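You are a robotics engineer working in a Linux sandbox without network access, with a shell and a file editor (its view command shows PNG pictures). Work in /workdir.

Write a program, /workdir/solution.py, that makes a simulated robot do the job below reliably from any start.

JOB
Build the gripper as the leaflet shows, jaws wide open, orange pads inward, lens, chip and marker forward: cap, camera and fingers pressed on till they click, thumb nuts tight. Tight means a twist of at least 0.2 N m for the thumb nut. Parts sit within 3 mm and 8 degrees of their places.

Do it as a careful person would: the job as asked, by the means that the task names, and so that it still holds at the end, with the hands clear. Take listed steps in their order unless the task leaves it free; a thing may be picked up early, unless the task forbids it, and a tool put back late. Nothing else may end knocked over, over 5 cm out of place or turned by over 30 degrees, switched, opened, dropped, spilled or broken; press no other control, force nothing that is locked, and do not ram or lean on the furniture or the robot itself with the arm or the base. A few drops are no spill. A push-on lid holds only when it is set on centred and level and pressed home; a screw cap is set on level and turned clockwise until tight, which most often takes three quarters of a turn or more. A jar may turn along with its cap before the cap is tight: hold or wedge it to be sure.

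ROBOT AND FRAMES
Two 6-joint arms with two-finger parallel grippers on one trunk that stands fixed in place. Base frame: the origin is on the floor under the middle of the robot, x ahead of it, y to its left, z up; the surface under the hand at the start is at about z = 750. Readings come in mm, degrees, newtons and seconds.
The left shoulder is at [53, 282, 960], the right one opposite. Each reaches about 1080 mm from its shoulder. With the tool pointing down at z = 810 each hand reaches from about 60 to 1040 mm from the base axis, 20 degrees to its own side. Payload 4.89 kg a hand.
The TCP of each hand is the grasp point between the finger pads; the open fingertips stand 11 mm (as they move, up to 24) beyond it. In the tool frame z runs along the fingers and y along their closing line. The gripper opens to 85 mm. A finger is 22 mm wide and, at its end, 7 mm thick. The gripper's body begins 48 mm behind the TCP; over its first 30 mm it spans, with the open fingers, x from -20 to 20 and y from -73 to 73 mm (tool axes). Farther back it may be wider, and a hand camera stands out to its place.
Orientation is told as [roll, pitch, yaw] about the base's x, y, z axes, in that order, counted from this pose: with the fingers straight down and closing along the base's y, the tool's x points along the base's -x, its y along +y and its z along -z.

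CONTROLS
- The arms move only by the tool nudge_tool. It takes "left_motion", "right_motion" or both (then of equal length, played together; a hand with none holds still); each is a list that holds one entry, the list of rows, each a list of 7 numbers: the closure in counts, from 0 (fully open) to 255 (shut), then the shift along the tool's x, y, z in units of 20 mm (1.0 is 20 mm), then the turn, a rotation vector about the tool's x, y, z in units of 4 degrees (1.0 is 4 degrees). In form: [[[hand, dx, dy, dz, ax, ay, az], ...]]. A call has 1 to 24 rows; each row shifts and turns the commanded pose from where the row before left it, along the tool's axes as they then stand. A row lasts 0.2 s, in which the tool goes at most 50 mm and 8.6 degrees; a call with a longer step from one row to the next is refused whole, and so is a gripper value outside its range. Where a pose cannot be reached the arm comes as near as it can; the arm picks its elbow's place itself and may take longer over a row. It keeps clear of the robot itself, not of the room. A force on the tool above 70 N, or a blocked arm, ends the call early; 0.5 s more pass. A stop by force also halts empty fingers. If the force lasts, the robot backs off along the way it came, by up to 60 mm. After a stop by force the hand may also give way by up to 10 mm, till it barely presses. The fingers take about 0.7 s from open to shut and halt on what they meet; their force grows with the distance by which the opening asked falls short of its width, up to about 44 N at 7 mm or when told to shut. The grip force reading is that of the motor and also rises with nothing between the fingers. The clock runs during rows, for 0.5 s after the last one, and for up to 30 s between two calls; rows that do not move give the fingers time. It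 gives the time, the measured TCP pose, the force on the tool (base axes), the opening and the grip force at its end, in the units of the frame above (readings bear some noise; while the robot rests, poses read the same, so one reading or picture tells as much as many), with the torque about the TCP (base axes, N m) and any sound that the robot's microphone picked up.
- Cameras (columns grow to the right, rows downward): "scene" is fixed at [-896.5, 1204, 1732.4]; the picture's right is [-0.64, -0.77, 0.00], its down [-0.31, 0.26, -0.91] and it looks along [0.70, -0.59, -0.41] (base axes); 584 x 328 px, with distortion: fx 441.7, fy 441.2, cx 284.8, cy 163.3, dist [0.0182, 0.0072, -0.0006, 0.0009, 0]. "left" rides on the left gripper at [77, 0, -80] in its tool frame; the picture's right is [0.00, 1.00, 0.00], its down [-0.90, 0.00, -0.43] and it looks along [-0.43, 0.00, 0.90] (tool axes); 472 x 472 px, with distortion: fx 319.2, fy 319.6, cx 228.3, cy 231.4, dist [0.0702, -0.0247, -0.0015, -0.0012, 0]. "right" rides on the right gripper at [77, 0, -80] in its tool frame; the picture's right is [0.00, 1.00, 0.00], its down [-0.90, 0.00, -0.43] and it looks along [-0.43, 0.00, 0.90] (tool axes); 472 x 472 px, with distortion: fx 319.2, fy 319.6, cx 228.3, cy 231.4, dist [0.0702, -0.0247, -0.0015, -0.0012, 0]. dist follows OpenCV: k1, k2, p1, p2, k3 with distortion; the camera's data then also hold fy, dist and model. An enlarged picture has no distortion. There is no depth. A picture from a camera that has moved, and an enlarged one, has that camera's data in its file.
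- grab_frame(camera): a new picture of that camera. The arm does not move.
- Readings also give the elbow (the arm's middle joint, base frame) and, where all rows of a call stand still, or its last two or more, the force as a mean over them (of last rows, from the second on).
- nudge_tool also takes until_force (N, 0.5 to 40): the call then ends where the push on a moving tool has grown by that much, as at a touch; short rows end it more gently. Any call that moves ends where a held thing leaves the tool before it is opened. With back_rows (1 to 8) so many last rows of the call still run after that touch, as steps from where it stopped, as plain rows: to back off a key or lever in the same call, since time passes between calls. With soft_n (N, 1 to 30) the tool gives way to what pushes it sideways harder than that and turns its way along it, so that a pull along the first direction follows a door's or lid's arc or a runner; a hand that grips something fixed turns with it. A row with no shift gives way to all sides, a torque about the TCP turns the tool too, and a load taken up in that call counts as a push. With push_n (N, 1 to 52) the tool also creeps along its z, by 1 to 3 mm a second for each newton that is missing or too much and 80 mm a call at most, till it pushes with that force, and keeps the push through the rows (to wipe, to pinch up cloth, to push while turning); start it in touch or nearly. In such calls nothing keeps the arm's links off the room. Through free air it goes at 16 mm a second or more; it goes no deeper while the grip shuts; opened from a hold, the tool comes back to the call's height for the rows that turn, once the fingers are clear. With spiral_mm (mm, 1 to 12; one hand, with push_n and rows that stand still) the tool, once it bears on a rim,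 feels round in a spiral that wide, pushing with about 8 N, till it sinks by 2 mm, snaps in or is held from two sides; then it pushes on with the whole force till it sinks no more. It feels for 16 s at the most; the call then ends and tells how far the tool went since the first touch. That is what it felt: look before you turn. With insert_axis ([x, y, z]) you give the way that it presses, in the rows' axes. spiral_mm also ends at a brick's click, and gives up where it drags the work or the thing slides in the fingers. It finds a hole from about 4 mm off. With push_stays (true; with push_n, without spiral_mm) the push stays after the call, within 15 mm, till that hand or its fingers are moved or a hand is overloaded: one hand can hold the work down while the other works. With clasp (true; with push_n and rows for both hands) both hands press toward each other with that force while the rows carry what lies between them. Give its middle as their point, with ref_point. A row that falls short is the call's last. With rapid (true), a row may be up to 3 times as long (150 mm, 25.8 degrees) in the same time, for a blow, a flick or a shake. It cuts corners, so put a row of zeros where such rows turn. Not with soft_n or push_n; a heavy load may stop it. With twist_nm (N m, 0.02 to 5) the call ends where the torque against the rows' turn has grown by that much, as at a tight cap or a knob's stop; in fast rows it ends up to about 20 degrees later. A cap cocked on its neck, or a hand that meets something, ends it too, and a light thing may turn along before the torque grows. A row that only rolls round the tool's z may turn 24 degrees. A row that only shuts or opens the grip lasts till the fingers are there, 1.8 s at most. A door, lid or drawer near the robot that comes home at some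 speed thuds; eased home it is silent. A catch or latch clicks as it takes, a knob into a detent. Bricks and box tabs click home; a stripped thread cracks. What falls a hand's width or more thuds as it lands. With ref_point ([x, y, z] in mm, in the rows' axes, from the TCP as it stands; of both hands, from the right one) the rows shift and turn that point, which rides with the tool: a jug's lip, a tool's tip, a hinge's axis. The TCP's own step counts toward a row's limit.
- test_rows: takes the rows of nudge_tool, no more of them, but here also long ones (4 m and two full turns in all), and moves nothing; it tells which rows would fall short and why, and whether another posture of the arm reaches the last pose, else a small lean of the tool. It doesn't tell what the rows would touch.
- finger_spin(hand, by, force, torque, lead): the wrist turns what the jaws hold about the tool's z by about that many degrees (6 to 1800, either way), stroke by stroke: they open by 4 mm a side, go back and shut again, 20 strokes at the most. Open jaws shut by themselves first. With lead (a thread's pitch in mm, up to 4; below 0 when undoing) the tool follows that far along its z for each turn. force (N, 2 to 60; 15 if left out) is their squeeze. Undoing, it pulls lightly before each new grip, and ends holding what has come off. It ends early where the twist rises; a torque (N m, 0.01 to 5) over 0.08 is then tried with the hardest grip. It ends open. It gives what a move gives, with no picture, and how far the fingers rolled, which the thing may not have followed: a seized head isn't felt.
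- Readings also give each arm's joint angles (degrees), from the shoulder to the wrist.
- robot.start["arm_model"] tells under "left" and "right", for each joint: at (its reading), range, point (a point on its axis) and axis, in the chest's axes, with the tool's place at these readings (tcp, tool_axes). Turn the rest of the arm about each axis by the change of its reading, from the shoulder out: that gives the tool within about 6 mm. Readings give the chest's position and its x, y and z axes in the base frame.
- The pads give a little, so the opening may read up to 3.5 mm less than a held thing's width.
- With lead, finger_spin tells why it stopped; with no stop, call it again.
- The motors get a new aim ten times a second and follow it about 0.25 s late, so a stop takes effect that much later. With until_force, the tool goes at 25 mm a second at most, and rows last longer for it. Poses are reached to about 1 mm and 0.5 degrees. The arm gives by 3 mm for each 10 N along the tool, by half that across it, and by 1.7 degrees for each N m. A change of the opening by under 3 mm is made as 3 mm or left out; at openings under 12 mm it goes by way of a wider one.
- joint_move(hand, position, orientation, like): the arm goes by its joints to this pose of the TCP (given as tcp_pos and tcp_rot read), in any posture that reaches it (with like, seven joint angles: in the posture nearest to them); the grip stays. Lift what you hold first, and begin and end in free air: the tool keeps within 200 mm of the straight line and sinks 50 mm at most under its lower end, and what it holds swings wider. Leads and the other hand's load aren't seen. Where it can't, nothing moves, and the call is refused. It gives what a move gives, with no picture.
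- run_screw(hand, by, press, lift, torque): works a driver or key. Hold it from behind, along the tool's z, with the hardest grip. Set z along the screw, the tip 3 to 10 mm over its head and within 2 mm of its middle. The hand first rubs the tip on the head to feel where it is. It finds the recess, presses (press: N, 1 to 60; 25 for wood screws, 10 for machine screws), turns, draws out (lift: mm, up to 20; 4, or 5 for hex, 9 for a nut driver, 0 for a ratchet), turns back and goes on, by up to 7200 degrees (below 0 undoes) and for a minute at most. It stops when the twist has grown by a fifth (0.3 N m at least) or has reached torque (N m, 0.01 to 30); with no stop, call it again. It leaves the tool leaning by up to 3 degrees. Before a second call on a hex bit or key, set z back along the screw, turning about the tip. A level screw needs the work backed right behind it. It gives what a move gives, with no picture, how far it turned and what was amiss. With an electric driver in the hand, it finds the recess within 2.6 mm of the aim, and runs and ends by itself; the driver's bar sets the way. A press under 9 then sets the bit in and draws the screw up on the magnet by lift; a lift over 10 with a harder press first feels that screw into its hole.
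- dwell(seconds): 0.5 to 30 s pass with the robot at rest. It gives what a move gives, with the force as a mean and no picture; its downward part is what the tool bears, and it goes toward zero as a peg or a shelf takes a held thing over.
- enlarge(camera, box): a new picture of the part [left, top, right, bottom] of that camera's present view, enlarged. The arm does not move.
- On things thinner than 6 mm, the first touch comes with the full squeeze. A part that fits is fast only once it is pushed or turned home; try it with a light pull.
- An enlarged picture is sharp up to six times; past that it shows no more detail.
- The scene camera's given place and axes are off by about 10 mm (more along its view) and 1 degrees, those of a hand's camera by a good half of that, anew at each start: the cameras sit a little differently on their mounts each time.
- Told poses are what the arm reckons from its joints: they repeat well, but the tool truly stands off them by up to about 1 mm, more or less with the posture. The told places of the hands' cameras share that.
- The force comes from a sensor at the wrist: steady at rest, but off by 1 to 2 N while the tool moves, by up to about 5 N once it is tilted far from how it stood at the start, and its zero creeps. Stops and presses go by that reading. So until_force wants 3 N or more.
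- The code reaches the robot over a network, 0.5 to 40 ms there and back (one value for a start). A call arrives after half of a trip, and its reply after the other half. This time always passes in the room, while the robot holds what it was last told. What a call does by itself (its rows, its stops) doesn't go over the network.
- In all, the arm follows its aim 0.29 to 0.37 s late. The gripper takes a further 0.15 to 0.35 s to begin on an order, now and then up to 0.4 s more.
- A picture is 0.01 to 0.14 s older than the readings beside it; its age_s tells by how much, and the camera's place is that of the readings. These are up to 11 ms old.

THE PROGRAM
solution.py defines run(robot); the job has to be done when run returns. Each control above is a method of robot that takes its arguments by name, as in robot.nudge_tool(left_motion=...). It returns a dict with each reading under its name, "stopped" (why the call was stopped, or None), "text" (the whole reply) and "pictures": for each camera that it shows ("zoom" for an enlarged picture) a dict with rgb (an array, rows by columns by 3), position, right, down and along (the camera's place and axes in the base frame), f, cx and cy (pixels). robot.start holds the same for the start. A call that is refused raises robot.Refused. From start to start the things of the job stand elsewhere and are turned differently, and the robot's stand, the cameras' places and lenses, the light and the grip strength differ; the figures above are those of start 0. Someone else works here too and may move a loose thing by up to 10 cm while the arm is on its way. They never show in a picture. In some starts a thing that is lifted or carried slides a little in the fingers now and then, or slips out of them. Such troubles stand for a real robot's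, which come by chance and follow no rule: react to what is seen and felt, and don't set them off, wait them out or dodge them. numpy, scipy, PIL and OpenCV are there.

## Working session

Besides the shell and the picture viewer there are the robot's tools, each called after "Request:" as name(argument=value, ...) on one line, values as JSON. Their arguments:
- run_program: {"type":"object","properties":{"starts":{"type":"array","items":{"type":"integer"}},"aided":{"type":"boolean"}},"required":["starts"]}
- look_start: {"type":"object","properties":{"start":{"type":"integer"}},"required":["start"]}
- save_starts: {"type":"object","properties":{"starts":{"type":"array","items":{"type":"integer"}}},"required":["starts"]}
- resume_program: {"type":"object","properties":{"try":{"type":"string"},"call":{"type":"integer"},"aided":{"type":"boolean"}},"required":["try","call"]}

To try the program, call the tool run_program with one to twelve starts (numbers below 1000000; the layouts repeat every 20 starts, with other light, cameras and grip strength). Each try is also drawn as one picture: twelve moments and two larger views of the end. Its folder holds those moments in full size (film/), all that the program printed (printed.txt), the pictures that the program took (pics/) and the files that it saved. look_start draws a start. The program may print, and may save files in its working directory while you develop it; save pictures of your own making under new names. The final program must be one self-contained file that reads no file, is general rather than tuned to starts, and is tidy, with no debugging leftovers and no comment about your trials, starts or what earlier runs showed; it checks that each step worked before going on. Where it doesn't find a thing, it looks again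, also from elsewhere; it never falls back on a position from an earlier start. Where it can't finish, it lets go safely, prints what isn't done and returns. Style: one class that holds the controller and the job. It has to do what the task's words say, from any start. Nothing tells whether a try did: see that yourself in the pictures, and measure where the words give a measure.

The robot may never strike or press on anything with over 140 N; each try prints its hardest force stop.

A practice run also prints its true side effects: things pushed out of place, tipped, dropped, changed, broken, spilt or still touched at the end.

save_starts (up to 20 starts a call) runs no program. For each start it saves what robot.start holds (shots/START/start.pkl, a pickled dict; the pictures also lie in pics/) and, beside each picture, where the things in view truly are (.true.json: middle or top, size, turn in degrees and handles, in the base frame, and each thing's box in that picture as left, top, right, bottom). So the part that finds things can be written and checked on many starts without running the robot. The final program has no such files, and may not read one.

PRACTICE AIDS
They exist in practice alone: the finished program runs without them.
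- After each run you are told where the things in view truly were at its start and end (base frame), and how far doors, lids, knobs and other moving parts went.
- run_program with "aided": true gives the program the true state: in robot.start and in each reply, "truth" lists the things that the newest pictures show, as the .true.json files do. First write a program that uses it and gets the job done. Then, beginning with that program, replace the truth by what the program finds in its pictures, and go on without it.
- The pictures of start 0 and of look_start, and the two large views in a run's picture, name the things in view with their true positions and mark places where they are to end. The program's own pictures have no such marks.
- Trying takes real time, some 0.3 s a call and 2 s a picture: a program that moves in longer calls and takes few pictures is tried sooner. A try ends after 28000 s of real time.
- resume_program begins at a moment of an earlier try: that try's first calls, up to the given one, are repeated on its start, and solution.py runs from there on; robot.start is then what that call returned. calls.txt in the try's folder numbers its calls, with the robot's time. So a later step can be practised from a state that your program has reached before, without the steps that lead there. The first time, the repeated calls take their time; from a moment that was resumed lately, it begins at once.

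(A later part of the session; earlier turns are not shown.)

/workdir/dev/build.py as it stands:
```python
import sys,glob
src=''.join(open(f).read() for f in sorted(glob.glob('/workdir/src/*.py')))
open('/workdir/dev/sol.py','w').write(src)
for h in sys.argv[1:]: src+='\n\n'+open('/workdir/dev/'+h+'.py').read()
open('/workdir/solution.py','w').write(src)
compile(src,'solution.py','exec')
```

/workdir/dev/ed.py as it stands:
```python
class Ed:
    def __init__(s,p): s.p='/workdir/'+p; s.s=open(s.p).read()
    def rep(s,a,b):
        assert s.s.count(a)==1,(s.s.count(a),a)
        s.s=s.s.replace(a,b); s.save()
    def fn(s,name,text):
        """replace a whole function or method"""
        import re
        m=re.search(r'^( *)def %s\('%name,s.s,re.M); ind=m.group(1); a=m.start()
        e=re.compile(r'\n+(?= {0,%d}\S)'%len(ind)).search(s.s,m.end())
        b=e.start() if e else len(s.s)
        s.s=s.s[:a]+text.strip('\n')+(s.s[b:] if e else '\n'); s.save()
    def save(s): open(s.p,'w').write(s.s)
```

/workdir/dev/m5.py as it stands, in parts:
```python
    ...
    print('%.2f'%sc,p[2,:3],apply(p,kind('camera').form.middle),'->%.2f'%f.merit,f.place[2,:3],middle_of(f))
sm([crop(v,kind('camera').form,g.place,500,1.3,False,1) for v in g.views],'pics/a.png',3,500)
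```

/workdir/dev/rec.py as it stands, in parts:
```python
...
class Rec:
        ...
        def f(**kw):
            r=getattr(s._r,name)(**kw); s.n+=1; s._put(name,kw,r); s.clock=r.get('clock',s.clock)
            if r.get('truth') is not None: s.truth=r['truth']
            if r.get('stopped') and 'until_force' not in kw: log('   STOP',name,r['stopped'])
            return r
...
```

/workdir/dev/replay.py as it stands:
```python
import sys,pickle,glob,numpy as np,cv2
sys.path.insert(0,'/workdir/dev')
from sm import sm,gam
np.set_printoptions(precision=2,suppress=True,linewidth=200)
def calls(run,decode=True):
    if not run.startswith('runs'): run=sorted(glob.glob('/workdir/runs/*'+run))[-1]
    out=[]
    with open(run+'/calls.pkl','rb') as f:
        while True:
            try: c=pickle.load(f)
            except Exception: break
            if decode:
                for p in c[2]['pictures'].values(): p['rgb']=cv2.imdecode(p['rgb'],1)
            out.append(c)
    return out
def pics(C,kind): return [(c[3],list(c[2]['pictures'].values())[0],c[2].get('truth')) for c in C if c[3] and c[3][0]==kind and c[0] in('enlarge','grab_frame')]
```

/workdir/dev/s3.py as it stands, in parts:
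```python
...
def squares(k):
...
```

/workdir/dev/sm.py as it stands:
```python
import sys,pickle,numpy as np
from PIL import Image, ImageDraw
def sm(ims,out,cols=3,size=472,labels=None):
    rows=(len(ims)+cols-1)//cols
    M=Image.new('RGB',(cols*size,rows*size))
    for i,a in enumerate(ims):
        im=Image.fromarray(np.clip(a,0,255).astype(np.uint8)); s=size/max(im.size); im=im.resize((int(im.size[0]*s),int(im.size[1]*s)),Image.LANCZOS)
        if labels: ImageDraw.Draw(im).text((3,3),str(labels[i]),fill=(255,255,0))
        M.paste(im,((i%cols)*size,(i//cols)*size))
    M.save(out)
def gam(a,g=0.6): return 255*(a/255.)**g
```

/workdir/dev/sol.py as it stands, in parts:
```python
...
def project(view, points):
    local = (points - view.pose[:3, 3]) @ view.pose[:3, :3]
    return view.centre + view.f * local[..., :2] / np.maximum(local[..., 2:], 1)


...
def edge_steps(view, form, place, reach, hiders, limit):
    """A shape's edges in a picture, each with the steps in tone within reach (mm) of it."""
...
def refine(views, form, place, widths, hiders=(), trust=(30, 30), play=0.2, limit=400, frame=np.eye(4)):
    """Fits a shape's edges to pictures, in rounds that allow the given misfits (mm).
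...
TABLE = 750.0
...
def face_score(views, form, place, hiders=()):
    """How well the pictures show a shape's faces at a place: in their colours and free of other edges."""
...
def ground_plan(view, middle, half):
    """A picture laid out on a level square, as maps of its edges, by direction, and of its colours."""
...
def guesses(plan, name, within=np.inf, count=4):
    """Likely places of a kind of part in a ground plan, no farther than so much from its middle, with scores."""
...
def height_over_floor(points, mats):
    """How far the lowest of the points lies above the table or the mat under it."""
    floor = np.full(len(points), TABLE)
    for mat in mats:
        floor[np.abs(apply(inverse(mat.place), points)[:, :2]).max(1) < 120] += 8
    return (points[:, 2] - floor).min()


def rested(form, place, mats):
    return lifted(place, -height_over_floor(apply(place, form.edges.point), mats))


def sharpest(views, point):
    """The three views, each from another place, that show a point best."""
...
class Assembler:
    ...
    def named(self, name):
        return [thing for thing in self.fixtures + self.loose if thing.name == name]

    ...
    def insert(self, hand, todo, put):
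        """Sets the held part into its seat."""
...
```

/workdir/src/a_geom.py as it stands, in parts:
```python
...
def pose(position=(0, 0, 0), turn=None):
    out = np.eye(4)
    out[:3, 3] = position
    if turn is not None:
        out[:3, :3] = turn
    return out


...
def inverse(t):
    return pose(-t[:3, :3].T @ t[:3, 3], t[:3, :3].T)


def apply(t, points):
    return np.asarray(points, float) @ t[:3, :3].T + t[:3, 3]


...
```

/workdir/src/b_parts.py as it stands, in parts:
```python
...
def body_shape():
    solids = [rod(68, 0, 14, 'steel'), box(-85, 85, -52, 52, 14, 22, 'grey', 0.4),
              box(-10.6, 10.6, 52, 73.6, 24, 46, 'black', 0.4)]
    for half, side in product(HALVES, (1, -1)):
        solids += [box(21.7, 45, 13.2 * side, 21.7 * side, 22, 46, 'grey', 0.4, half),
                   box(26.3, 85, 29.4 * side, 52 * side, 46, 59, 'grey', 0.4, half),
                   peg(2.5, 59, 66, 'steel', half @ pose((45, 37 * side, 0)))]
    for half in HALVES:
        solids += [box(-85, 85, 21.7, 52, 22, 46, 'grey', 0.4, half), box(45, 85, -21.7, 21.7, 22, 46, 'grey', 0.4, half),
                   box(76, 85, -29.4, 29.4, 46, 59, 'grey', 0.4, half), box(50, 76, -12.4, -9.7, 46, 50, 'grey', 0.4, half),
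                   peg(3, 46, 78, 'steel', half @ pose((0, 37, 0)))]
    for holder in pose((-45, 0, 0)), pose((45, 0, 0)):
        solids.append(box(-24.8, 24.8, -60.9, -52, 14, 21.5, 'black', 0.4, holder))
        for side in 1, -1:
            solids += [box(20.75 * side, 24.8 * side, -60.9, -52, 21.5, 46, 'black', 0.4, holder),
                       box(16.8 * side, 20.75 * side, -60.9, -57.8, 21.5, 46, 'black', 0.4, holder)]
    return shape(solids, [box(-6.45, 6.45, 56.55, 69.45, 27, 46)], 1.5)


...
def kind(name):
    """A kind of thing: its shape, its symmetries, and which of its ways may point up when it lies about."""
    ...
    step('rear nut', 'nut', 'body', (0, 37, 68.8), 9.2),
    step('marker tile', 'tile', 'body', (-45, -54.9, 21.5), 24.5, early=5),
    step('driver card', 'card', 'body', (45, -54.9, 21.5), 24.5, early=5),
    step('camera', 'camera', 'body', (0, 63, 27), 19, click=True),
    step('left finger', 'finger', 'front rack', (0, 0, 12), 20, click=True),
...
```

```bash
cd /workdir; cat /tmp/s3.txt; sed -n '/===== motor/,$p' runs/015_start109/log.txt | cut -c1-330 | grep -v "  base\|pregrasp\|  carrier" | head -150
```

```text
100 19s  moto 47 roll 68 55 pini 48 rack 63 56 cove 80 69 cap 71 nut 63 MISS[(19, 523, 75)] tile MISS[(14, 682, -459), (14, 518, 192), (9, 873, -13)] card MISS[] came 65 fing 56 55 tip 49 33 stan 57
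101 17s  moto 41 roll 67 56 pini 45 rack 55 50 cove 66 66 cap 64 nut 55 52 tile 54 card 41 came 50 fing 63 54 tip 65 60 stan 63
102 17s  moto 51 roll 72 MISS[(19, 537, 319), (18, 853, 94), (15, 536, 333)] pini 59 rack 60 54 cove 74 64 cap 79 nut 72 58 tile MISS[(18, 679, -410), (7, 685, -415), (6, 825, -84)] card MISS[] came 64 fing 63 63 tip 61 40 stan 63
103 17s  moto 49 roll 69 58 pini 39 rack 52 47 cove 73 71 cap 46 nut 61 57 tile 38 card 52 came 65 fing 73 65 tip 69 61 stan 72
104 19s  moto 48 roll 73 73 pini 52 rack 62 59 cove 79 65 cap 87 nut 72 62 tile MISS[(18, 729, -460), (12, 892, 122), (11, 890, 1)] card 27 came 48 fing 61 54 tip 45 40 stan 53
105 17s  moto 47 roll 53 52 pini 44 rack 48 44 cove 72 61 cap 61 nut 55 53 tile 53 card 36 came 74 fing 64 64 tip 59 58 stan 66
106 18s  moto 43 roll 76 72 pini 58 rack 59 58 cove 66 64 cap 77 nut 70 67 tile 31 card 53 came 58 fing 58 56 tip 59 51 stan 55
107 19s  moto 46 roll 59 55 pini 32 rack 58 42 cove 79 62 cap 34 nut 59 54 tile 23 card 36 came 62 fing 62 59 tip 58 52 stan 56
108 18s  moto 47 roll 52 27[d328 t15/0] pini 51 rack 59 52 cove 59 58 cap 69 nut 67 50 tile 30 card 29 came 52 fing 65 56 tip 44 35 stan 57
109 20s  moto 46 roll 64 54 pini 51 rack 61 56 cove 72 68 cap 73 nut 62 MISS[] tile MISS[(18, 729, -390), (13, 883, 123), (10, 889, 82)] card MISS[(14, 784, -390)] came 56 fing 59 55 tip 57 54 stan 57
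110 18s  moto 49 roll 70 53 pini 58 rack 60 47 cove 55 49 cap 86 nut 58 57 tile MISS[(17, 728, -259), (8, 672, 262)] card 30 came 49 fing 60 55 tip 51 48 stan 45
111 17s  moto 45 roll 72 63 pini 44 rack 54 52 cove 74 72 cap 80 nut 60 49 tile 44 card MISS[] came 72 fing 64 60 tip 58 43 stan 55
112 18s  moto 45 roll 71 70 pini 46 rack 60 50 cove 53 51 cap 68 nut 68 62 tile MISS[(16, 728, -260), (8, 620, 439), (6, 600, -605)] card MISS[(9, 787, -271)] came 49 fing 54 53 tip 53 33 stan 37
113 17s  moto 46 roll 61 51 pini 46 rack 52 50 cove 67 53 cap 68 nut 62 MISS[] tile 45 card 27 came 45 fing 56 30[d6 t86/87] tip 50 47 stan 54
114 17s  moto 44 roll 69 57 pini 53 rack 62 59 cove 57 56 cap 55 nut 71 60 tile 34 card 47 came 64 fing 59 54 tip 51 45 stan 66
115 19s  moto 48 roll 63 55 pini 50 rack 55 54 cove 67 64 cap 45 nut 67 47 tile 55 card 34 came 57 fing 61 55 tip 50 46 stan 64
116 18s  moto 50 roll 65 28[d378 t87/0] pini 39 rack 53 47 cove 72 57 cap 39 nut 49 MISS[(19, 680, -366)] tile MISS[(18, 681, -359), (12, 862, 29), (8, 839, -133)] card 36 came 55 fing 52 48 tip 60 34 stan 59
117 18s  moto 33 roll 69 63 pini 53 rack 56 54 cove 74 61 cap 77 nut 62 48 tile 29 card 38 came 61 fing 66 60 tip 47 43 stan 64
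118 17s  moto 43 roll 63 34[d144 t77/0] pini 40 rack 54 46 cove 74 70 cap 66 nut 55 50 tile 39 card 48 came 75 fing 66 54 tip 57 54 stan 67
119 19s  moto 38 roll 63 48 pini 43 rack 50 20[d24 t98/0] cove 79 75 cap 39 nut 55 54 tile MISS[(18, 679, -410), (9, 875, -166), (9, 879, 6)] card MISS[(16, 741, -422)] came 57 fing 58 45[d3 t92/109] tip 67 48 stan 66
===== motor 66 86.3 cpu 36
75/128 inspect motor [0.58 0.58 0.34 0.46] [] [799.07 269.42 758.29] 0.81 floor -0.03 #1
75/128 plan left motor cost 0.00 0.04 2.61 tilt 0.00 0.18 w 42 53 
81/138   grip 42.00 42 29.60 [0.70 -0.10 -0.70] 
85/145   load 0.63 [-0.61 0.12 0.65 0.05 0.07 -0.02] #4
85/145   correct [-1.16 0.99 0.99 0.15 -0.13 -0.24] 
87/149   down -0.78 None [0.80 0.20 0.30] 
95/157 CHECK motor 0.67 [-0.52 1.48 -0.1  1.87 0.17 0.23] #6
===== front roller 95 156.9 cpu 39
102/165 inspect roller [0.79 0.79 0.79 0.79] [] [596.92 354.43 758.84] 0.31 floor 0.79 #7
102/165 plan left front roller cost 1.44 0.00 0.06 tilt 0.00 0.14 w 15.80 26.80 
108/176   grip 15.60 15.80 18.60 [0.20 0.00 -0.20] 
112/182   load 0.61 [ 0.14 0.19 -0.14 0.06 -1.43 0.02] #10
112/182   correct [ 0.68 0.36 -0.04 -0.14 1.77 0. ] 
114/187   down 0.19 None [-1.00 1.00 4.00] 
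122/195 CHECK front roller 0.73 [-0.24 0.31 -0.51 -0.47 0.57 0. ] #12
===== rear roller 122 195.1 cpu 43
129/202 inspect roller [0.61 0.62 0.61 0.61] [] [634.56 236.6  758.89] 1.07 floor 0.74 #13
129/202 plan left rear roller cost 1.44 0.00 0.07 tilt 0.00 0.25 w 15.80 26.80 
135/214   grip 15.60 15.80 21.90 [0.60 0.10 -0.30] 
139/220   load 0.63 [-0.05 0.24 -0.09 0.03 0.18 -0.03] #16
139/220   correct [-0.1 -0.43 0.04 0.11 0.15 0. ] 
141/224   down 18.79 stopped in row 10 (left hand): the force on the tool changed by as much as was asked; the commanded pose now lies on the row's line, as far along as the tool got [0.50 0.10 -0.60] 
   STOP nudge_tool stopped in row 3 (left hand): it sank and bears again, or is held from two sides; the commanded pose is now the measured one
142/227   spiral [ 0.16 -0.24 -2.01 0.01 -0.17 0.04] stopped in row 3 (left hand): it sank and bears again, or is held from two sides; the commanded pose is now the measured one {'left_mean force': [-0.21, 0.84, 3.41], 'right_mean force': [-0.47, -0.02, 0.0], "left joints allow a turn about the tool's z of": [210.0, -130.0], 'th
150/235 CHECK rear roller 0.75 [ 0.24 0.29 -0.15 -0.11 0.13 0. ] #18
===== pinion 150 234.7 cpu 48
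157/242 inspect pinion [0.67 0.63 0.63 0.67] [] [589.25 248.7  758.25] 0.45 floor 0.11 #19
157/242 plan left pinion cost 0.64 0.00 0.28 tilt 0.00 0.27 w 33.70 44.70 
163/252   grip 34.00 33.70 29.10 [-0.30 -0.40 -0.10] 
167/258   load 0.60 [ 0.46 0.15 0.21 0.02 -0.26 0.09] #23
167/258   correct [-0.84 0.45 0.15 0.08 0.41 0.17] 
169/262   down -0.52 None [-0.80 0.30 2.30] 
177/270 CHECK pinion 0.67 [-0.3 -0.27 -0.33 -0.6  0.12 0.09] #26
===== front rack 177 269.8 cpu 51
184/278 inspect rack [0.74 0.46 0.45 0.74] [0.46 0.45] [706.33 327.54 758.37] 0.77 floor -0.03 #27
184/278 plan left front rack cost 0.66 0.00 0.43 tilt 0.00 0.22 w 12 23 
190/287   grip 12.00 12 21.40 [0.70 0.20 -0.10] 
194/293   load 0.67 [ 0.38 0.07 0.18 -0.11 -0.14 -0.21] #30
194/293   correct [ 0.13 -0.24 -0.16 0.14 0.16 -0.27] 
196/297   down -0.01 None [0.30 -0.40 3.70] 
204/305 CHECK front rack 0.69 [-0.15 0.47 0.2  0.6 -0.09 0.09] #32
===== rear rack 204 304.9 cpu 53
211/312 inspect rack [0.66 0.45 0.26 0.66] [0.45 0.42] [665.81 153.74 758.45] 0.85 floor 0.31 #33
211/312 plan left rear rack cost 0.66 0.01 0.42 tilt 0.00 0.22 w 12 23 
217/321   grip 12.00 12 20.50 [0.70 0.40 0.00] 
221/327   load 0.46 [ 0.14 0.12 0.07 -0.12 -0.49 -0.06] #36
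221/327   correct [ 0.15 0.19 0.43 0.1  0.46 -0.25] 
223/330   down 0.22 None [-0.10 0.70 3.30] 
231/339 CHECK rear rack 0.62 [-0.61 0.07 -0.  0.89 -0.08 -0.26] #38
===== front cover 231 338.7 cpu 55
240/354 inspect cover [0.79 0.79 0.57 0.79] [] [ 673.9  -295.96  758.52] 0.25 floor 0.31 #39
240/354 plan right front cover cost 1.94 0.23 0.01 tilt 0.00 0.22 w 28 39 
246/366   grip 28.00 28 29.40 [-1.20 -0.90 0.40] 
250/373   load 0.71 [-0.05 0.12 0.71 0.11 0.01 0.21] #42
250/373   correct [ 1.34 -0.92 0.24 0.03 0.46 0.27] 
252/377   down 0.26 None [0.00 -1.40 3.40] 
260/385 CHECK front cover 0.71 [ 0.16 -0.17 0.21 -1.87 0.2  0.15] #44
===== rear cover 260 385.1 cpu 57
267/395 inspect cover [0.78 0.78 0.58 0.78] [] [ 812.18 -273.65  758.01] 0.95 floor -0.36 #45
267/395 plan right rear cover cost 1.94 2.10 0.02 tilt 0.00 0.15 w 28 34 
273/406   grip 28.00 28 28.90 [-1.10 -1.50 1.20] 
277/412   load 0.73 [ 0.68 0.11 0.05 0.03 -0.48 0.1 ] #48
277/412   correct [ 0.68 0.13 0.07 0.08 0.43 -0. ] 
279/416   down -0.65 None [-0.80 -0.50 1.80] 
287/424 CHECK rear cover 0.76 [ 0.53 0.04 0.12 -1.56 0.15 0.01] #50
===== cap 287 424.1 cpu 59
295/439 inspect cap [0.80 0.81 0.79 0.80] [0.57] [586.51 175.62 758.11] 2.41 floor -0.33 #51
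295/439 plan left cap cost 0.64 0.00 0.00 tilt 0.00 0.73 w 21 32 
301/450   grip 20.80 21 29.30 [0.90 0.30 0.00] 
305/455   load 0.51 [-0.47 0.24 0.4  0.31 3.33 -0.01] #55
305/455   correct [-1.69 1.5  0.84 -1.48 -3.27 0. ] 
307/456   load 0.51 [-0.07 0.02 0.04 0.16 -0.75 -0.01] #58
307/456   correct [ 0.19 -0.21 0.92 0.68 0.42 0.01] 
309/460   down -0.04 None [0.40 0.10 3.30] 
310/462   press [ 1.1 -0.65 -4.84 0.06 -0.11 0.06] None [-8.10 4.90 34.30] {'left_mean force': [-5.18, 2.74, 28.15], 'right_mean force': [-0.53, -0.28, -0.2], "left joints allow a turn about the tool's z of": [160.0, -180.0], 'heard': 'snap'} 
318/472 CHECK cap 0.77 [-0.01 -0.52 -0.23 0.53 -0.11 -0.01] #61
===== front nut 318 471.6 cpu 61
325/479 inspect nut [0.81 0.81 0.81 0.81] [0.30 0.30] [746.49 131.98 758.36] 1.17 floor 0.19 #62
325/479 plan left front nut cost 0.16 0.00 0.00 tilt 0.00 0.23 w 26.60 37.60 
331/489   grip 26.00 26.60 29.10 [1.00 0.10 -0.20] 
335/494   load 0.68 [ 0.59 0.18 -0.07 -0.18 -0.22 -0.08] #65
335/494   correct [-0.14 -0.12 -0.03 -0.32 0.36 -0. ] 
337/497   down 6.12 stopped in row 5 (left hand): the force on the tool changed by as much as was asked; the commanded pose now lies on the row's line, as far along as the tool got [-0.10 0.20 -0.60] 
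338/563   spin [ -0.15  -0.28  3.42  -0.88  0.67 -159.72] clock: 562.7 | left_tcp_pos: [641.3, -0.5, 851.3] | left_tcp_rot: [-0.6, -0.7, -178.6] | left_ft_force: [0.6, 0.0, -0.8] | left_mean force: [0.58, 0.08, -0.53] | left_moment: [-0.01, 0.1, 0.01] | left_gripper_width: 39.2 | left_finger_force: 0.0 | left_joint angles: [25.2
339/627   spin [ -0.25  0.12  2.12  -0.48  0.46 -159.72] clock: 626.6 | left_tcp_pos: [641.2, -0.1, 850.0] | left_tcp_rot: [-0.5, -0.4, -178.6] | left_ft_force: [0.7, 0.4, -1.0] | left_mean force: [1.04, 0.05, -0.94] | left_moment: [-0.07, 0.12, 0.03] | left_gripper_width: 39.2 | left_finger_force: 0.0 | left_joint angles: [25.2
340/691   spin [ 0.55 -0.08 1.02 1.27 0.68 33.09] clock: 691.2 | left_tcp_pos: [642.0, -0.3, 848.9] | left_tcp_rot: [1.0, 0.7, 14.2] | left_ft_force: [1.1, 0.4, -0.2] | left_mean force: [0.92, 0.3, -0.02] | left_moment: [-0.07, 0.16, 0.03] | left_gripper_width: 39.2 | left_finger_force: 0.1 | left_joint angles: [25.2, 39.5, 0.0,
341/751   spin [-0.55 -0.68 -0.18 0.73 0.8 60.19] clock: 751.3 | left_tcp_pos: [640.9, -0.9, 847.7] | left_tcp_rot: [0.6, 0.6, 41.3] | left_ft_force: [0.7, -0.2, -0.2] | left_mean force: [0.71, -0.32, -0.06] | left_moment: [0.03, 0.14, 0.04] | left_gripper_width: 39.2 | left_finger_force: 0.0 | left_joint angles: [25.0, 39.3, 0.
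349/759 CHECK front nut 0.79 [-0.16 0.11 0.2  0.13 1.03 -0. ] #67
===== rear nut 349 759.1 cpu 64
357/772 inspect nut [0.15 0.15 0.15 0.14] [0.14 0.13] [ 738.84 -382.17  770.03] 84.87 floor -0.74 #68
395/814 inspect nut [0.79 0.80 0.79 0.80] [0.29 0.29] [782.15 214.34 758.45] 0.92 floor 0.32 #69
395/814 plan left rear nut cost 0.16 0.00 0.00 tilt 0.00 0.29 w 26.60 37.60 
401/824   grip 26.80 26.60 29.20 [0.00 0.40 -0.50] 
405/830   load 0.59 [ 0.81 0.14 0.09 -0.01 0.23 -0.12] #72
405/830   correct [-0.06 -0.32 -0.97 -0.23 -0.11 -0. ] 
407/833   down 5.89 stopped in row 6 (left hand): the force on the tool changed by as much as was asked; the commanded pose now lies on the row's line, as far along as the tool got [0.90 -0.20 0.30] 
408/901   spin [ -0.1   0.38  3.69  0.82  -0.59 -139.76] clock: 900.8 | left_tcp_pos: [689.7, -55.8, 851.8] | left_tcp_rot: [0.3, 0.2, -173.6] | left_ft_force: [0.6, 0.4, -0.4] | left_mean force: [0.51, 0.42, -0.63] | left_moment: [-0.04, 0.1, 0.04] | left_gripper_width: 40.8 | left_finger_force: 0.1 | left_joint angles: [27.3, 
409/965   spin [ -0.1   0.28  1.49  0.16  -0.56 -139.56] clock: 964.7 | left_tcp_pos: [689.7, -55.9, 849.6] | left_tcp_rot: [0.4, -0.3, -173.4] | left_ft_force: [1.2, 0.0, 0.2] | left_mean force: [1.1, 0.06, 0.1] | left_moment: [0.02, 0.2, 0.02] | left_gripper_width: 40.8 | left_finger_force: 0.0 | left_joint angles: [27.2, 48.1
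   STOP finger_spin the twist at the wrist rose to the torque asked for
410/1028   spin [ -0.3  0.18  0.99 -0.42  0.74 109.35] clock: 1027.8 | left_tcp_pos: [689.5, -56.0, 849.1] | left_tcp_rot: [-0.1, 0.2, 75.5] | left_ft_force: [0.5, -0.7, -0.1] | left_mean force: [0.39, -0.73, -0.04] | left_moment: [0.11, 0.08, 0.04] | left_gripper_width: 40.4 | left_finger_force: 0.0 | left_joint angles: [27.2, 
418/1037 CHECK rear nut 0.78 [ 0.01 0.07 0.2 -0.4  0.68 -0. ] #74
===== marker tile 418 1036.7 cpu 75
426/1049 inspect tile [0.53 0.44 0.26 0.53] [0.44] [ 730.78 -389.52  758.1 ] 0.25 floor 0.05 #75
426/1049 plan right marker tile cost 0.64 0.44 0.13 tilt 0.00 0.27 w 4 15 
432/1061   grip 4.00 4 26.50 [-0.60 -0.30 -0.10] 
436/1068   load 0.62 [ 1.48 0.26 0.01 0.04 -0.44 -0.5 ] #78
436/1068   correct [ 3.61 0.84 0.14 -0.12 0.69 -1.07] 
438/1069   load 0.67 [ 0.01 0.21 0.06 -0.05 -0.01 -0.41] #80
438/1069   correct [ 1.77 0.12 0.24 0.31 0.26 -0.6 ] 
440/1073   down 5.11 None [-1.00 -0.70 0.00] 
448/1081 CHECK marker tile 0.61 [ 0.16 0.35 -1.31 0.15 0.25 -0.8 ] #82
===== driver card 448 1081.3 cpu 77
455/1092 inspect card [0.59 0.54 0.25 0.59] [0.54] [ 790.52 -389.28  758.04] 0.05 floor 0.03 #83
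455/1092 plan right driver card cost 0.64 0.43 0.14 tilt 0.00 0.12 w 4 15 
461/1103   grip 4.00 4 26.00 [0.10 -0.70 0.20] 
465/1110   load 0.49 [ 0.72 0.29 -0.12 -0.77 0.44 0.44] #86
465/1110   correct [ 0.79 0.31 0.17 -0.22 -0.71 0.2 ] 
467/1114   down 5.40 None [-0.60 -1.20 -0.70] 
475/1122 CHECK driver card 0.46 [-0.56 0.11 -1.42 -0.19 0.21 -0.1 ] #88
===== camera 475 1122.0 cpu 79
482/1132 inspect camera [0.35 0.35 0.35 0.35] [0.43 0.29 0.23] [ 767.88 -445.27  754.97] 79.83 floor -1.00 #89
482/1132 plan right None cost 0.50 0.01 0.82 tilt 2.77 7.50 w 25.80 36.80 
487/1140   descent stopped 6.35 
488/1141 TROUBLE the fingers met something on their way to the camera 
495/1148 inspect camera [0.68 0.57 0.32 0.22] [0.38 0.57 0.42] [ 762.88 -445.18  760.46] 84.82 floor -0.95 #91
495/1148 plan right None cost 0.64 0.47 0.82 tilt 25.91 7.50 w 34 45 
501/1160   grip 34.00 34 29.20 [1.20 -0.40 1.60] 
504/1166   load 0.72 [ 0.55 0.18 -0.04 -0.36 -0.56 0.15] #93
507/1170   put [ 0.5  0.18 -2.21 0.08 0.15 -0.12] stopped in row 5 (right hand): the force on the tool changed by as much as was asked; the commanded pose now lies on the row's line, as far along as the tool got [-0.70 -0.80 0.70] 
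516/1181 inspect camera [0.71 0.58 0.46 0.34] [0.45 0.58 0.46] [ 694.45 -289.44  763.74] 81.37 floor -0.19 #94
516/1181 plan right camera in its stand cost 0.00 0.95 1.39 tilt 36.37 43.20 w 34 45 
522/1194   grip 34.00 34 29.10 [-0.60 1.10 1.70] 
526/1200   load 0.61 [-1.12 0.04 -0.03 0.19 -2.41 0.03] #97
526/1200   correct [ 0.08 0.95 0.12 -2.81 0.38 -0.1 ] 
528/1202   load 0.55 [ 2.18 0.16 -0.14 0.16 3.11 0.31] #99
528/1202   correct [ 0.5 -1.64 -1.81 3.16 0.63 -0.1 ] 
530/1203   load 0.52 [ 0.36 0.09 -0.13 0.04 0.22 -0.02] #101
530/1203   correct [-0.05 -0.61 -0.21 0.14 0.22 -0.14] 
532/1206   down 15.04 stopped in row 5 (right hand): the force on the tool changed by as much as was asked; the commanded pose now lies on the row's line, as far along as the tool got [-4.20 -2.00 -2.50] 
   STOP nudge_tool stopped in row 3 (right hand): it sank and bears again, or is held from two sides; the commanded pose is now the measured one
533/1211   spiral [ 1.19 -0.61 1.04 -1.18 0.18 -0.01] stopped in row 3 (right hand): it sank and bears again, or is held from two sides; the commanded pose is now the measured one {'left_mean force': [0.43, -0.53, -1.34], 'right_mean force': [-4.75, -1.9, 3.12], "right joints allow a turn about the tool's z of": [240.0, -100.0],
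542/1222 inspect camera [0.46 0.44 0.36 0.46] [0.22 0.44 0.23] [ 788.44 -259.23  758.1 ] 0.49 floor 0.03 #102
542/1222 plan right camera cost 0.00 0.34 0.20 tilt 0.00 0.01 w 34 45 
548/1232   grip 34.00 34 29.40 [-0.70 -0.40 -1.20] 
552/1242   load 0.42 [-0.15 0.2  0.42 -0.25 1.1  0.03] #105
552/1242   correct [-0.82 1.67 0.45 -1.02 -0.29 -0.12] 
554/1245   down 15.70 stopped in row 5 (right hand): the force on the tool changed by as much as was asked; the commanded pose now lies on the row's line, as far along as the tool got [-0.60 -1.00 -2.10] 
555/1263   spiral [-0.41 -0.23 2.8 -0.43 -0.54 -0.65] None {'left_mean force': [0.24, -0.15, -0.57], 'right_mean force': [0.09, -2.11, 6.51], "right joints allow a turn about the tool's z of": [100.0, -240.0], 'the right tool went since the first touch': [-0.6, 0.3, -0.5]} 
556/1266   press [ -0.71  0.17 -12.3  0.16 -0.3  -0.25] None [-2.80 -2.50 25.80] {'left_mean force': [0.16, -0.29, -0.66], 'right_mean force': [-1.42, -4.22, 24.57], "right joints allow a turn about the tool's z of": [100.0, -240.0], 'heard': 'snap'} 
```

View /workdir/runs/015_start109/film.png

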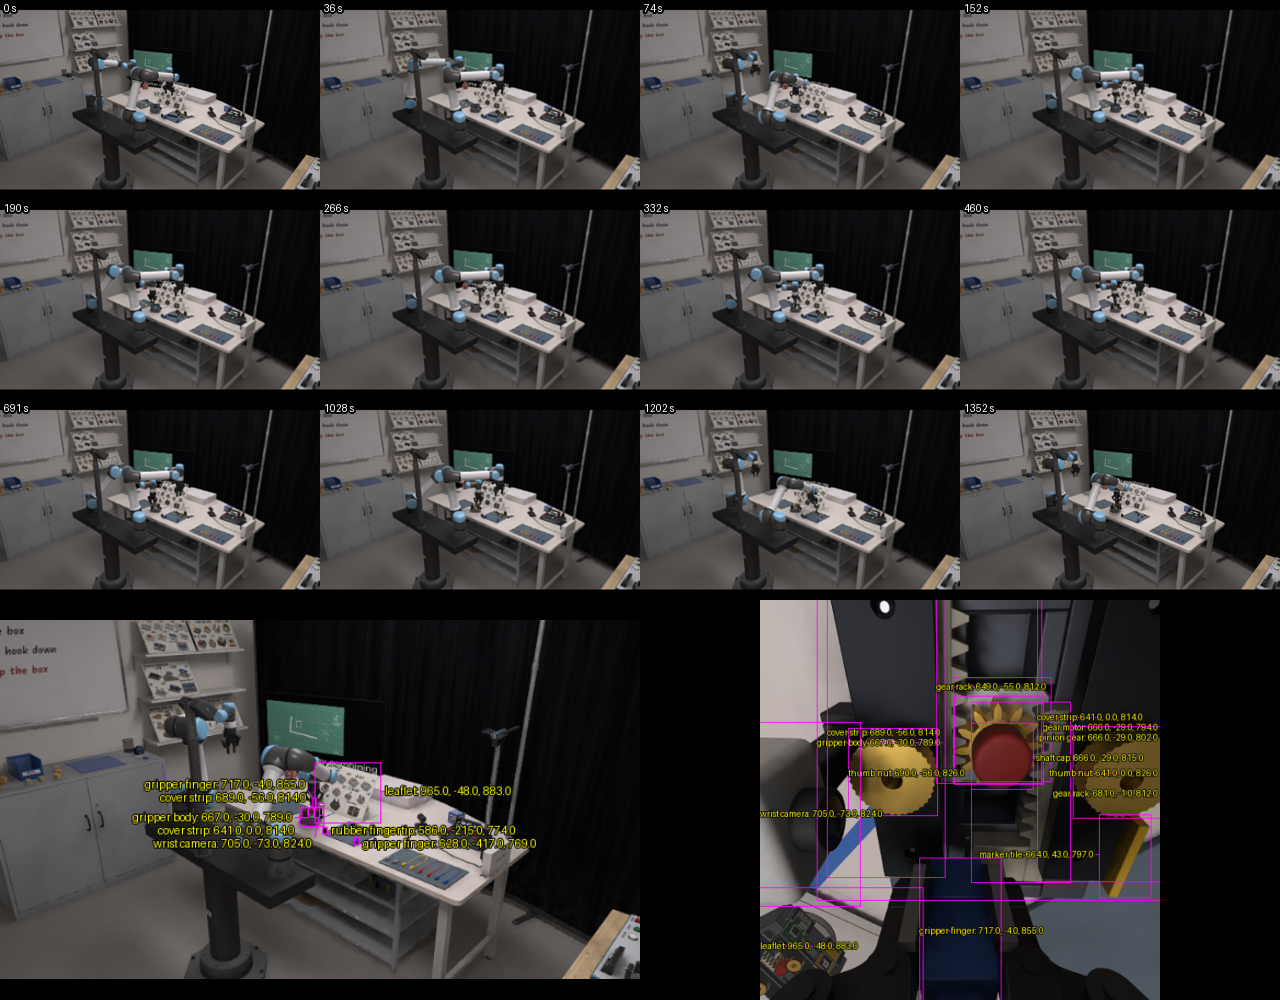

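```bash
cd /workdir && f(){ sed -E 's/stopped in row [0-9]+ \((left|right) hand\): the force on the tool changed[^[]*/TOUCH /; s/\{.left_mean.*heard/heard/; s/\{.left_mean.*//; s/; the commanded pose is now the measured one//' | cut -c1-220; }; sed -n '/^556/,$p' runs/015_start109/log.txt | f; echo; echo 101; grep -v "  base\|pregrasp\|  carrier\|  grip\|  load\|  correct" runs/015_start101/log.txt | sed -n '/===== motor/,$p' | f | cut -c1-170 | grep -v "^=====\|STOP" | awk '/driver card/{p=1} p||/CHECK|TROUBLE|spin|down|DROP/' | sed 's/clock:.*//' ; python3 - <<'EOF'
import sys; sys.path.insert(0,'dev')
from replay import *
C=calls('runs/015_start109',False)
for c in C:
    if c[0]=='finger_spin':
        r=c[2]; print({k:v for k,v in r.items() if k not in C[0][2] and k not in('text',) and 'mean' not in k}, r['stopped'])
print([c[2]['text'] for c in C if c[0]=='finger_spin'][-1][-500:])
EOF
```

```text
556/1266   press [ -0.71  0.17 -12.3  0.16 -0.3  -0.25] None [-2.80 -2.50 25.80] heard': 'snap'} 
564/1276   base 0.60 [ 0.28 -0.53 0.15 0.03 0.05 0.06] #106
564/1276 CHECK camera 0.44 [ 0.01 -1.3  3.22 -2.31 0.55 -2.95] #107
===== left finger 564 1276.0 cpu 87
571/1285 inspect finger [0.71 0.71 0.32 0.71] [] [ 612.61 -256.1   769.51] 90.29 floor 0.29 #108
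571/1285 plan right None cost 1.94 1.28 1.27 tilt 45.00 45.00 w 8 19 
573/1289 pregrasp 0.71 [-0.44 -0.23 -0.02 0.1 -0.04 -0. ] #109
577/1295   grip 8.00 8 29.90 [-2.10 1.30 2.30] 
580/1301   load 0.43 [-0.25 -0.23 0.26 -0.41 -2.54 0.12] #110
583/1305   put [-0.67 -0.35 -1.34 0.13 0.16 -0.11] TOUCH [0.00 -2.90 -1.20] 
592/1316 inspect finger [0.58 0.26 0.25 0.58] [] [ 626.91 -300.02  758.08] 0.31 floor 0.00 #111
592/1316 plan right left finger cost 0.00 0.35 0.01 tilt 0.00 0.31 w 22 33 
594/1320 pregrasp 0.75 [ 0.21 0.04 -0.02 -0.14 0.25 -0.05] #112
598/1327   grip 22.00 22 29.00 [-0.40 0.00 -0.10] 
602/1336   base 0.54 [ 0.11 0.09 -0.05 0.03 0.01 -0.29] #113
602/1336   carrier 0.40 [ 0.12 0.12 -0.  0.02 0.03 0.2 ] #114
602/1336   load 0.73 [ 0.41 0.1 -0.11 0.18 0.8 -0.13] #115
602/1336   correct [ 1.21 -2.57 -3.54 0.65 -0.42 -0.15] 
604/1337   base 0.44 [ 1.25 0.99 -0.04 0.01 0.01 -0.24] #116
604/1337   carrier 0.64 [-1.01 0.26 0.01 -0.05 -0.04 0.45] #117
604/1337   load 0.75 [-0.  0.02 -0.21 -0.01 0.18 -0.07] #118
604/1337   correct [ 2.69 -4.02 -9.58 -0.  0.14 -0.02] 
606/1338   base 0.45 [-0.12 0.7 -0.02 0.  0.  0.06] #119
606/1338   carrier 0.00 [ 0. 0. 0. -0. -0. -0.] #120
606/1338   load 0.71 [ 0.22 0.05 0.01 -0.48 0.38 0.05] #121
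606/1338   correct [ 2.96 -8.59 -30.42 -0.64 -0.59 -0.1 ] 
608/1341   down 41.76 TOUCH [-2.10 -1.30 5.20] 
   STOP nudge_tool stopped in row 3 (right hand): it sank and bears again, or is held from two sides
609/1346   spiral [ 3.32 1.74 33.26 0.18 -1.35 -0.21] stopped in row 3 (right hand): it sank and bears again, or is held from two sides 
611/1347   base 0.00 [ 0. 0. 0. -0. -0. 0.] #122
611/1347   carrier 0.00 [0. 0. 0. 0. 0. 0.] #123
611/1347   load 0.46 [-0.62 -0.17 0.18 0.05 -0.05 -0.29] #124
611/1347   correct [ -8.65 -5.8 -46.07 -0.18  0.96 -0.45] 
   STOP nudge_tool stopped in row 6 (right hand): the force on the tool passed its limit at 79 N (the readings are from after the stop)
613/1349   base 0.00 [ 0. 0. 0. -0. 0. -0.] #125
613/1349   carrier 0.00 [0. 0. 0. 0. 0. 0.] #126
613/1349   load 0.42 [-0.17 0.03 -0.1  0.42 -1.22 0.15] #127
613/1349   correct [-28.74 -11.35 -66.27 -1.48  2.56 -0.22] 
   STOP nudge_tool stopped in row 10 (right hand): the force on the tool passed its limit at 79 N (the readings are from after the stop)
615/1352   base 0.00 [0. 0. 0. 0. 0. 0.] #128
2), others, trust=(1, 1, 0.1, 0.3, 0.3, 1.5), play=0.05, limit=1200)
  File "solution.py", line 597, in refine
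    normal, pull = prior.copy(), -prior @ np.r_[change(first, place, form.middle), shifts.ravel()]
                                                ~~~~~~^^^^^^^^^^^^^^^^^^^^^^^^^^^
  File "solution.py", line 82, in change
    return np.r_[apply(end, point) - apply(start, point), rotvec(end @ inverse(start))]
                                                          ~~~~~~^^^^^^^^^^^^^^^^^^^^^^
  File "solution.py", line 70, in rotvec
    return Rotation.from_matrix(t[:3, :3]).as_rotvec()
           ~~~~~~~~~~~~~~~~~~~~^^^^^^^^^^^
  File "scipy/spatial/transform/_rotation.pyx", line 1143, in scipy.spatial.transform._rotation.Rotation.from_matrix
ValueError: Non-positive determinant (left-handed or null coordinate frame) in rotation matrix 0: [[0. 0. 0.]
 [0. 0. 0.]
 [0. 0. 0.]].


101
87/141   down -0.77 None [1.30 -2.30 1.20] 
95/149 CHECK motor 0.60 [-0.78 1.13 -0.2  2.27 0.34 -0.17] #6
114/176   down 18.82 TOUCH [0.30 -0.30 0.00] 
123/195 CHECK front roller 0.69 [ 0.23 0.23 -0.13 0.65 -0.36 0. ] #12
142/225   down 18.85 TOUCH [0.10 0.00 1.50] 
151/242 CHECK rear roller 0.71 [-0.22 -0.06 0.16 1.36 0.54 -0. ] #18
170/268   down -0.57 TOUCH [0.20 -0.40 0.90] 
178/276 CHECK pinion 0.58 [-0.08 -0.24 -0.34 -0.02 -0.39 0. ] #26
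197/305   down -0.04 TOUCH [-0.10 -0.70 1.30] 
205/312 CHECK front rack 0.62 [-0.18 -0.46 0.28 -0.45 0.15 0.23] #32
224/339   down 1.64 TOUCH [0.00 -0.20 1.10] 
233/352 CHECK rear rack 0.57 [-1.53 -0.42 0.3  0.18 0.12 0.04] #38
253/385   down 19.49 TOUCH [0.90 -0.20 0.20] 
262/398 CHECK front cover 0.78 [ 0.5  0.41 0.21 1.82 0.09 -0.1 ] #44
281/426   down 0.21 None [-0.10 -1.10 4.20] 
289/434 CHECK rear cover 0.74 [-0.4 -0.01 0.3 -1.66 0.08 -0.26] #50
311/468   down 6.58 TOUCH [0.40 -0.70 0.80] 
321/481 CHECK cap 0.72 [ 0.48 -0.46 0.18 0.79 0.18 0. ] #61
340/504   down 6.22 TOUCH [0.10 -0.30 1.00] 
341/570   spin [  0.14  -0.31  3.82  -0.39  -0.42 -149.88] 
342/633   spin [  1.04  -0.41  1.32  -0.87  0.17 -149.58] 
343/707   spin [ 0.64 -0.31 0.42 0.46 -0.1 89.83] 
351/716 CHECK front nut 0.75 [-0.08 0.21 0.24 0.16 1.1 -0. ] #67
370/742   down 5.85 TOUCH [0.50 -0.80 1.00] 
371/807   spin [ -0.15  0.17  3.35  0.99  -0.94 -149.69] 
372/871   spin [ -0.45  -0.03  1.75  1.32  -0.43 -149.59] 
373/945   spin [ -0.25  0.07  1.35 -1.16  0.91 110.52] 
381/955 CHECK rear nut 0.77 [-0.21 0.18 0.27 -0.4  1.2 -0. ] #73
401/988   down 21.77 TOUCH [0.40 0.20 0.80] 
410/1001 CHECK marker tile 0.46 [ 0.07 -0.04 -1.44 -0.  0.15 -0.07] #79
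417/1010 plan right driver card cost 0.64 0.38 0.12 tilt 0.00 0.12 w 4 15 
429/1029   down 19.54 TOUCH [0.70 0.40 -0.30] 
430/1048   spiral [ 0.56 -0.85 0.34 0.28 0.72 -0.04] None 
438/1056 CHECK driver card 0.53 [ 0.19 -0.41 -1.29 -0.22 -0.2  0.07] #85
445/1064 inspect camera [0.61 0.50 0.50 0.61] [0.39 0.50 0.40] [ 669.9  -209.63  764.98] 89.15 floor -0.32 #86
445/1064 plan right None cost 0.00 0.00 0.78 tilt 0.00 0.00 w 34 45 
457/1084   put [-0.28 0.34 -2.08 -0.02 0.04 -0.1 ] TOUCH [1.50 0.00 1.00] 
466/1094 inspect camera [0.67 0.54 0.54 0.37] [0.41 0.54 0.40] [ 563.25 -178.53  763.91] 81.73 floor -0.44 #89
466/1094 plan right camera in its stand cost 0.00 0.68 1.85 tilt 29.25 50.21 w 34 45 
478/1118   down 1.61 TOUCH [1.90 0.30 -0.30] 
479/1136   spiral [-0.34 1.25 0.91 0.01 0.39 -0.85] None 
488/1147 inspect camera [0.40 0.38 0.40 0.45] [0.18 0.44 0.18] [ 687.69 -182.13  758.42] 4.91 floor -0.12 #93
488/1147 plan right camera cost 0.50 0.02 0.01 tilt 4.91 0.15 w 25.80 36.80 
500/1166   down 4.20 TOUCH [1.60 0.70 1.00] 
501/1184   spiral [-1.48 -0.87 1.9 -0.21 -0.3  0.01] None 
502/1186   press [ -0.18 -0.37 -11.6  0.49 -0.38 -0.49] None [-0.10 -3.10 34.10] heard': 'snap'} 
510/1195 CHECK camera 0.48 [1.16 1.13 4.84 1.22 0.46 0.52] #98
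517/1202 inspect finger [0.77 0.28 0.26 0.53] [] [479.61 -86.81 761.53] 90.23 floor 0.19 #99
517/1202 plan right None cost 1.94 1.94 1.27 tilt 45.00 45.00 w 8 19 
530/1228   put [-0.03 -0.25 -2.02 -0.12 -0.19 0.1 ] TOUCH [1.60 0.90 -1.40] 
541/1247 inspect finger [0.56 0.22 0.21 0.56] [] [519.43 275.23 758.39] 0.46 floor 0.27 #102
541/1247 plan left left finger cost 0.50 0.10 0.05 tilt 0.00 0.19 w 8 19 
557/1267   down 78.26 TOUCH [0.40 -3.50 1.30] 
558/1284   spiral [-13.46  2.66 77.36  1.63  1.36  0.06] None 
560/1287 TROUBLE the finger is not where it was gripped 
567/1298   put [ 0.15 0.17 -6.16 0.17 0.24 -0.25] None [-0.30 -0.20 0.80] 
576/1308 inspect finger [0.23 0.16 0.14 0.02] [] [529.08 271.   773.62] 96.95 floor -2.15 #117
584/1320 inspect finger [0.72 0.72 0.32 0.72] [] [ 699.47 -227.22  769.22] 90.20 floor -0.13 #118
584/1320 plan right None cost 1.94 2.28 1.27 tilt 45.00 45.00 w 8 19 
597/1346   put [ 0.14 -0.06 -1.95 0.18 -0.02 0.04] TOUCH [0.90 1.20 -0.90] 
608/1364 inspect finger [0.59 0.24 0.21 0.59] [] [589.01 347.95 758.42] 0.47 floor 0.31 #121
608/1364 plan left None cost 0.00 0.12 0.00 tilt 0.00 0.00 w 22 33 
620/1382   put [ 0.14 -0.17 -1.57 -0.25 0.17 -0.26] TOUCH [-0.40 -0.80 1.00] 
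629/1391 inspect finger [0.56 0.31 0.18 0.56] [] [588.85 250.2  758.4 ] 0.42 floor 0.31 #124
629/1391 plan left None cost 0.00 0.00 0.00 tilt 0.00 0.00 w 22 33 
640/1404   put [-0.1  0.03 15.39 -0.08 0.13 0.01] TOUCH [-0.60 -0.10 0.80] 
649/1414 inspect finger [0.18 0.17 0.15 0.00] [] [482.38 236.46 768.56] 90.90 floor -1.50 #127
688/1450 inspect finger [0.69 0.69 0.69 0.69] [] [468.76 222.03 769.43] 89.66 floor 0.33 #128
688/1450 plan left None cost 1.94 1.29 1.27 tilt 45.00 45.00 w 8 19 
700/1471   put [ 0.37 0.09 -1.55 -0.2 -0.02 -0.13] TOUCH [-0.10 -0.10 1.50] 
Traceback (most recent call last):
  File "solution.py", line 1577, in run
    try: A.install(todo)
         ~~~~~~~~~^^^^^^
  File "solution.py", line 1514, in install
    raise LookupError('the %s could not be put in' % todo.label)
LookupError: the left finger could not be put in

{'fingers rolled': 1060.0, 'strokes': 7} None
{'fingers rolled': 900.0, 'strokes': 6} None
{'fingers rolled': 496.0, 'strokes': 7} None
{'fingers rolled': 305.0, 'strokes': 7} None
{'fingers rolled': 1040.0, 'strokes': 7} None
{'fingers rolled': 900.0, 'strokes': 6} None
{'fingers rolled': 441.0, 'strokes': 7} the twist at the wrist rose to the torque asked for
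, -520.9, 1130.6]
right_tcp_rot: [0.0, -0.1, -89.6]
right_ft_force: [-0.8, -0.7, 0.0]
right_mean force: [-0.56, -0.63, 0.08]
right_moment: [0.08, -0.11, 0.01]
right_gripper_width: 85.2
right_finger_force: 0.1
right_joint angles: [-30.2, -8.3, 0.0, 99.5, 91.3, 90.1, 59.5]
right_elbow: [10.1, -382.9, 1381.0]
chest position: [-0.0, 0.0, 960.0]
chest axes: [[1.0, 0.0, 0.0], [0.0, 1.0, 0.0], [0.0, 0.0, 1.0]]
fingers rolled: 441.0
strokes: 7
stopped: the twist at the wrist rose to the torque asked for
```

```bash
cd /workdir
python3 - <<'EOF'
import sys; sys.path.insert(0,'dev')
from ed import Ed
G=Ed('src/a_geom.py'); G.rep("    return pose(-t[:3, :3].T @ t[:3, 3], t[:3, :3].T)","    return np.linalg.inv(t)")
B=Ed('src/b_parts.py')
B.rep("(-45, -54.9, 21.5), 24.5","(-45, -54.9, 20), 26"); B.rep("(45, -54.9, 21.5), 24.5","(45, -54.9, 20), 26"); B.rep("(0, 63, 27), 19","(0, 63, 30), 16")
B.rep("14, 21.5, 'black'","14, 20, 'black'"); B.rep("-52, 21.5, 46","-52, 20, 46"); B.rep("-57.8, 21.5, 46","-57.8, 20, 46"); B.rep("69.45, 27, 46","69.45, 30, 46")
EOF
python3 dev/build.py rec h_steps; cat > dev/v5.py <<'EOF'
from s3 import *
def crop(v,form,place,size=300,pad=1.3,g=.6):
    c=project(v,apply(place,form.middle)); s=v.f/np.linalg.norm(v.pose[:3,3]-apply(place,form.middle)); r=max(form.radius,25)*s*pad; k=size/(2*r)
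    A=np.array([[k,0,size/2-k*c[0]],[0,k,size/2-k*c[1]]]); im=cv2.warpAffine(gam(v.rgb,g).astype(np.uint8),A,(size,size),flags=cv2.INTER_CUBIC)
    e=edge_steps(v,form,place,1,(),200)
    if e:
        for u,w in e.pixels@A[:,:2].T+A[:,2]: cv2.circle(im,(int(u*16),int(w*16)),11,(255,0,0),-1,cv2.LINE_AA,4)
    return im
ims=[];L=[]
for a in sys.argv[1:]:
    k,n,*xy=a.split(':'); k=int(k); A,S=squares(k); views=[v for s in S for v in(s.wide,s.sharp)]; mats=A.named('mat'); form=kind(n).form
    p=np.r_[list(map(float,xy)),765] if xy else np.array([o for o in TR[k] if o['kind']==n][0]['centre'])
    plans=[ground_plan(s.sharp,(*s.place,TABLE+15),175) for s in S]
    gs=sorted((g for pl in plans for g in guesses(pl,n)),key=lambda g:-g[0])
    near=[(i,sc,rested(form,pl,mats)) for i,(sc,pl) in enumerate(gs) if np.linalg.norm((apply(pl,form.middle)-p)[:2])<14][:4]
    print(a,p,'n',len(gs),'top %.2f'%gs[0][0]); best=None
    for i,sc,pl in near:
        V=sharpest(views,apply(pl,form.middle)); f=refine(V,form,pl,(2.5,1.5,1,.6,.4),trust=(6,15),play=.4,limit=250); fs=face_score(V,form,f.place)
        print('  #%d %.2f'%(i,sc),pl[2,:3],'edge %.2f face %.2f'%(f.score,fs),f.place[2,:3],apply(f.place,form.middle),'floor %.1f'%height_over_floor(apply(f.place,form.edges.point),mats))
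        if not best or f.score*fs>best[0]: best=(f.score*fs,f.place)
    pl=best[1] if best else pose(p-form.middle)
    for v in sharpest(views,p): ims.append(crop(v,form,pl)); L.append(a)
sm(ims,'pics/a.png',6,300,L)
EOF
python3 dev/v5.py 100:card 102:card 100:tile 109:tile 109:nut:782:214 113:nut:739:195 100:nut:523:75 119:rack
```

```text
Traceback (most recent call last):
  File "/workdir/dev/v5.py", line 16, in <module>
    print(a,p,'n',len(gs),'top %.2f'%gs[0][0]); best=None
                                     ~~^^^
IndexError: list index out of range
```

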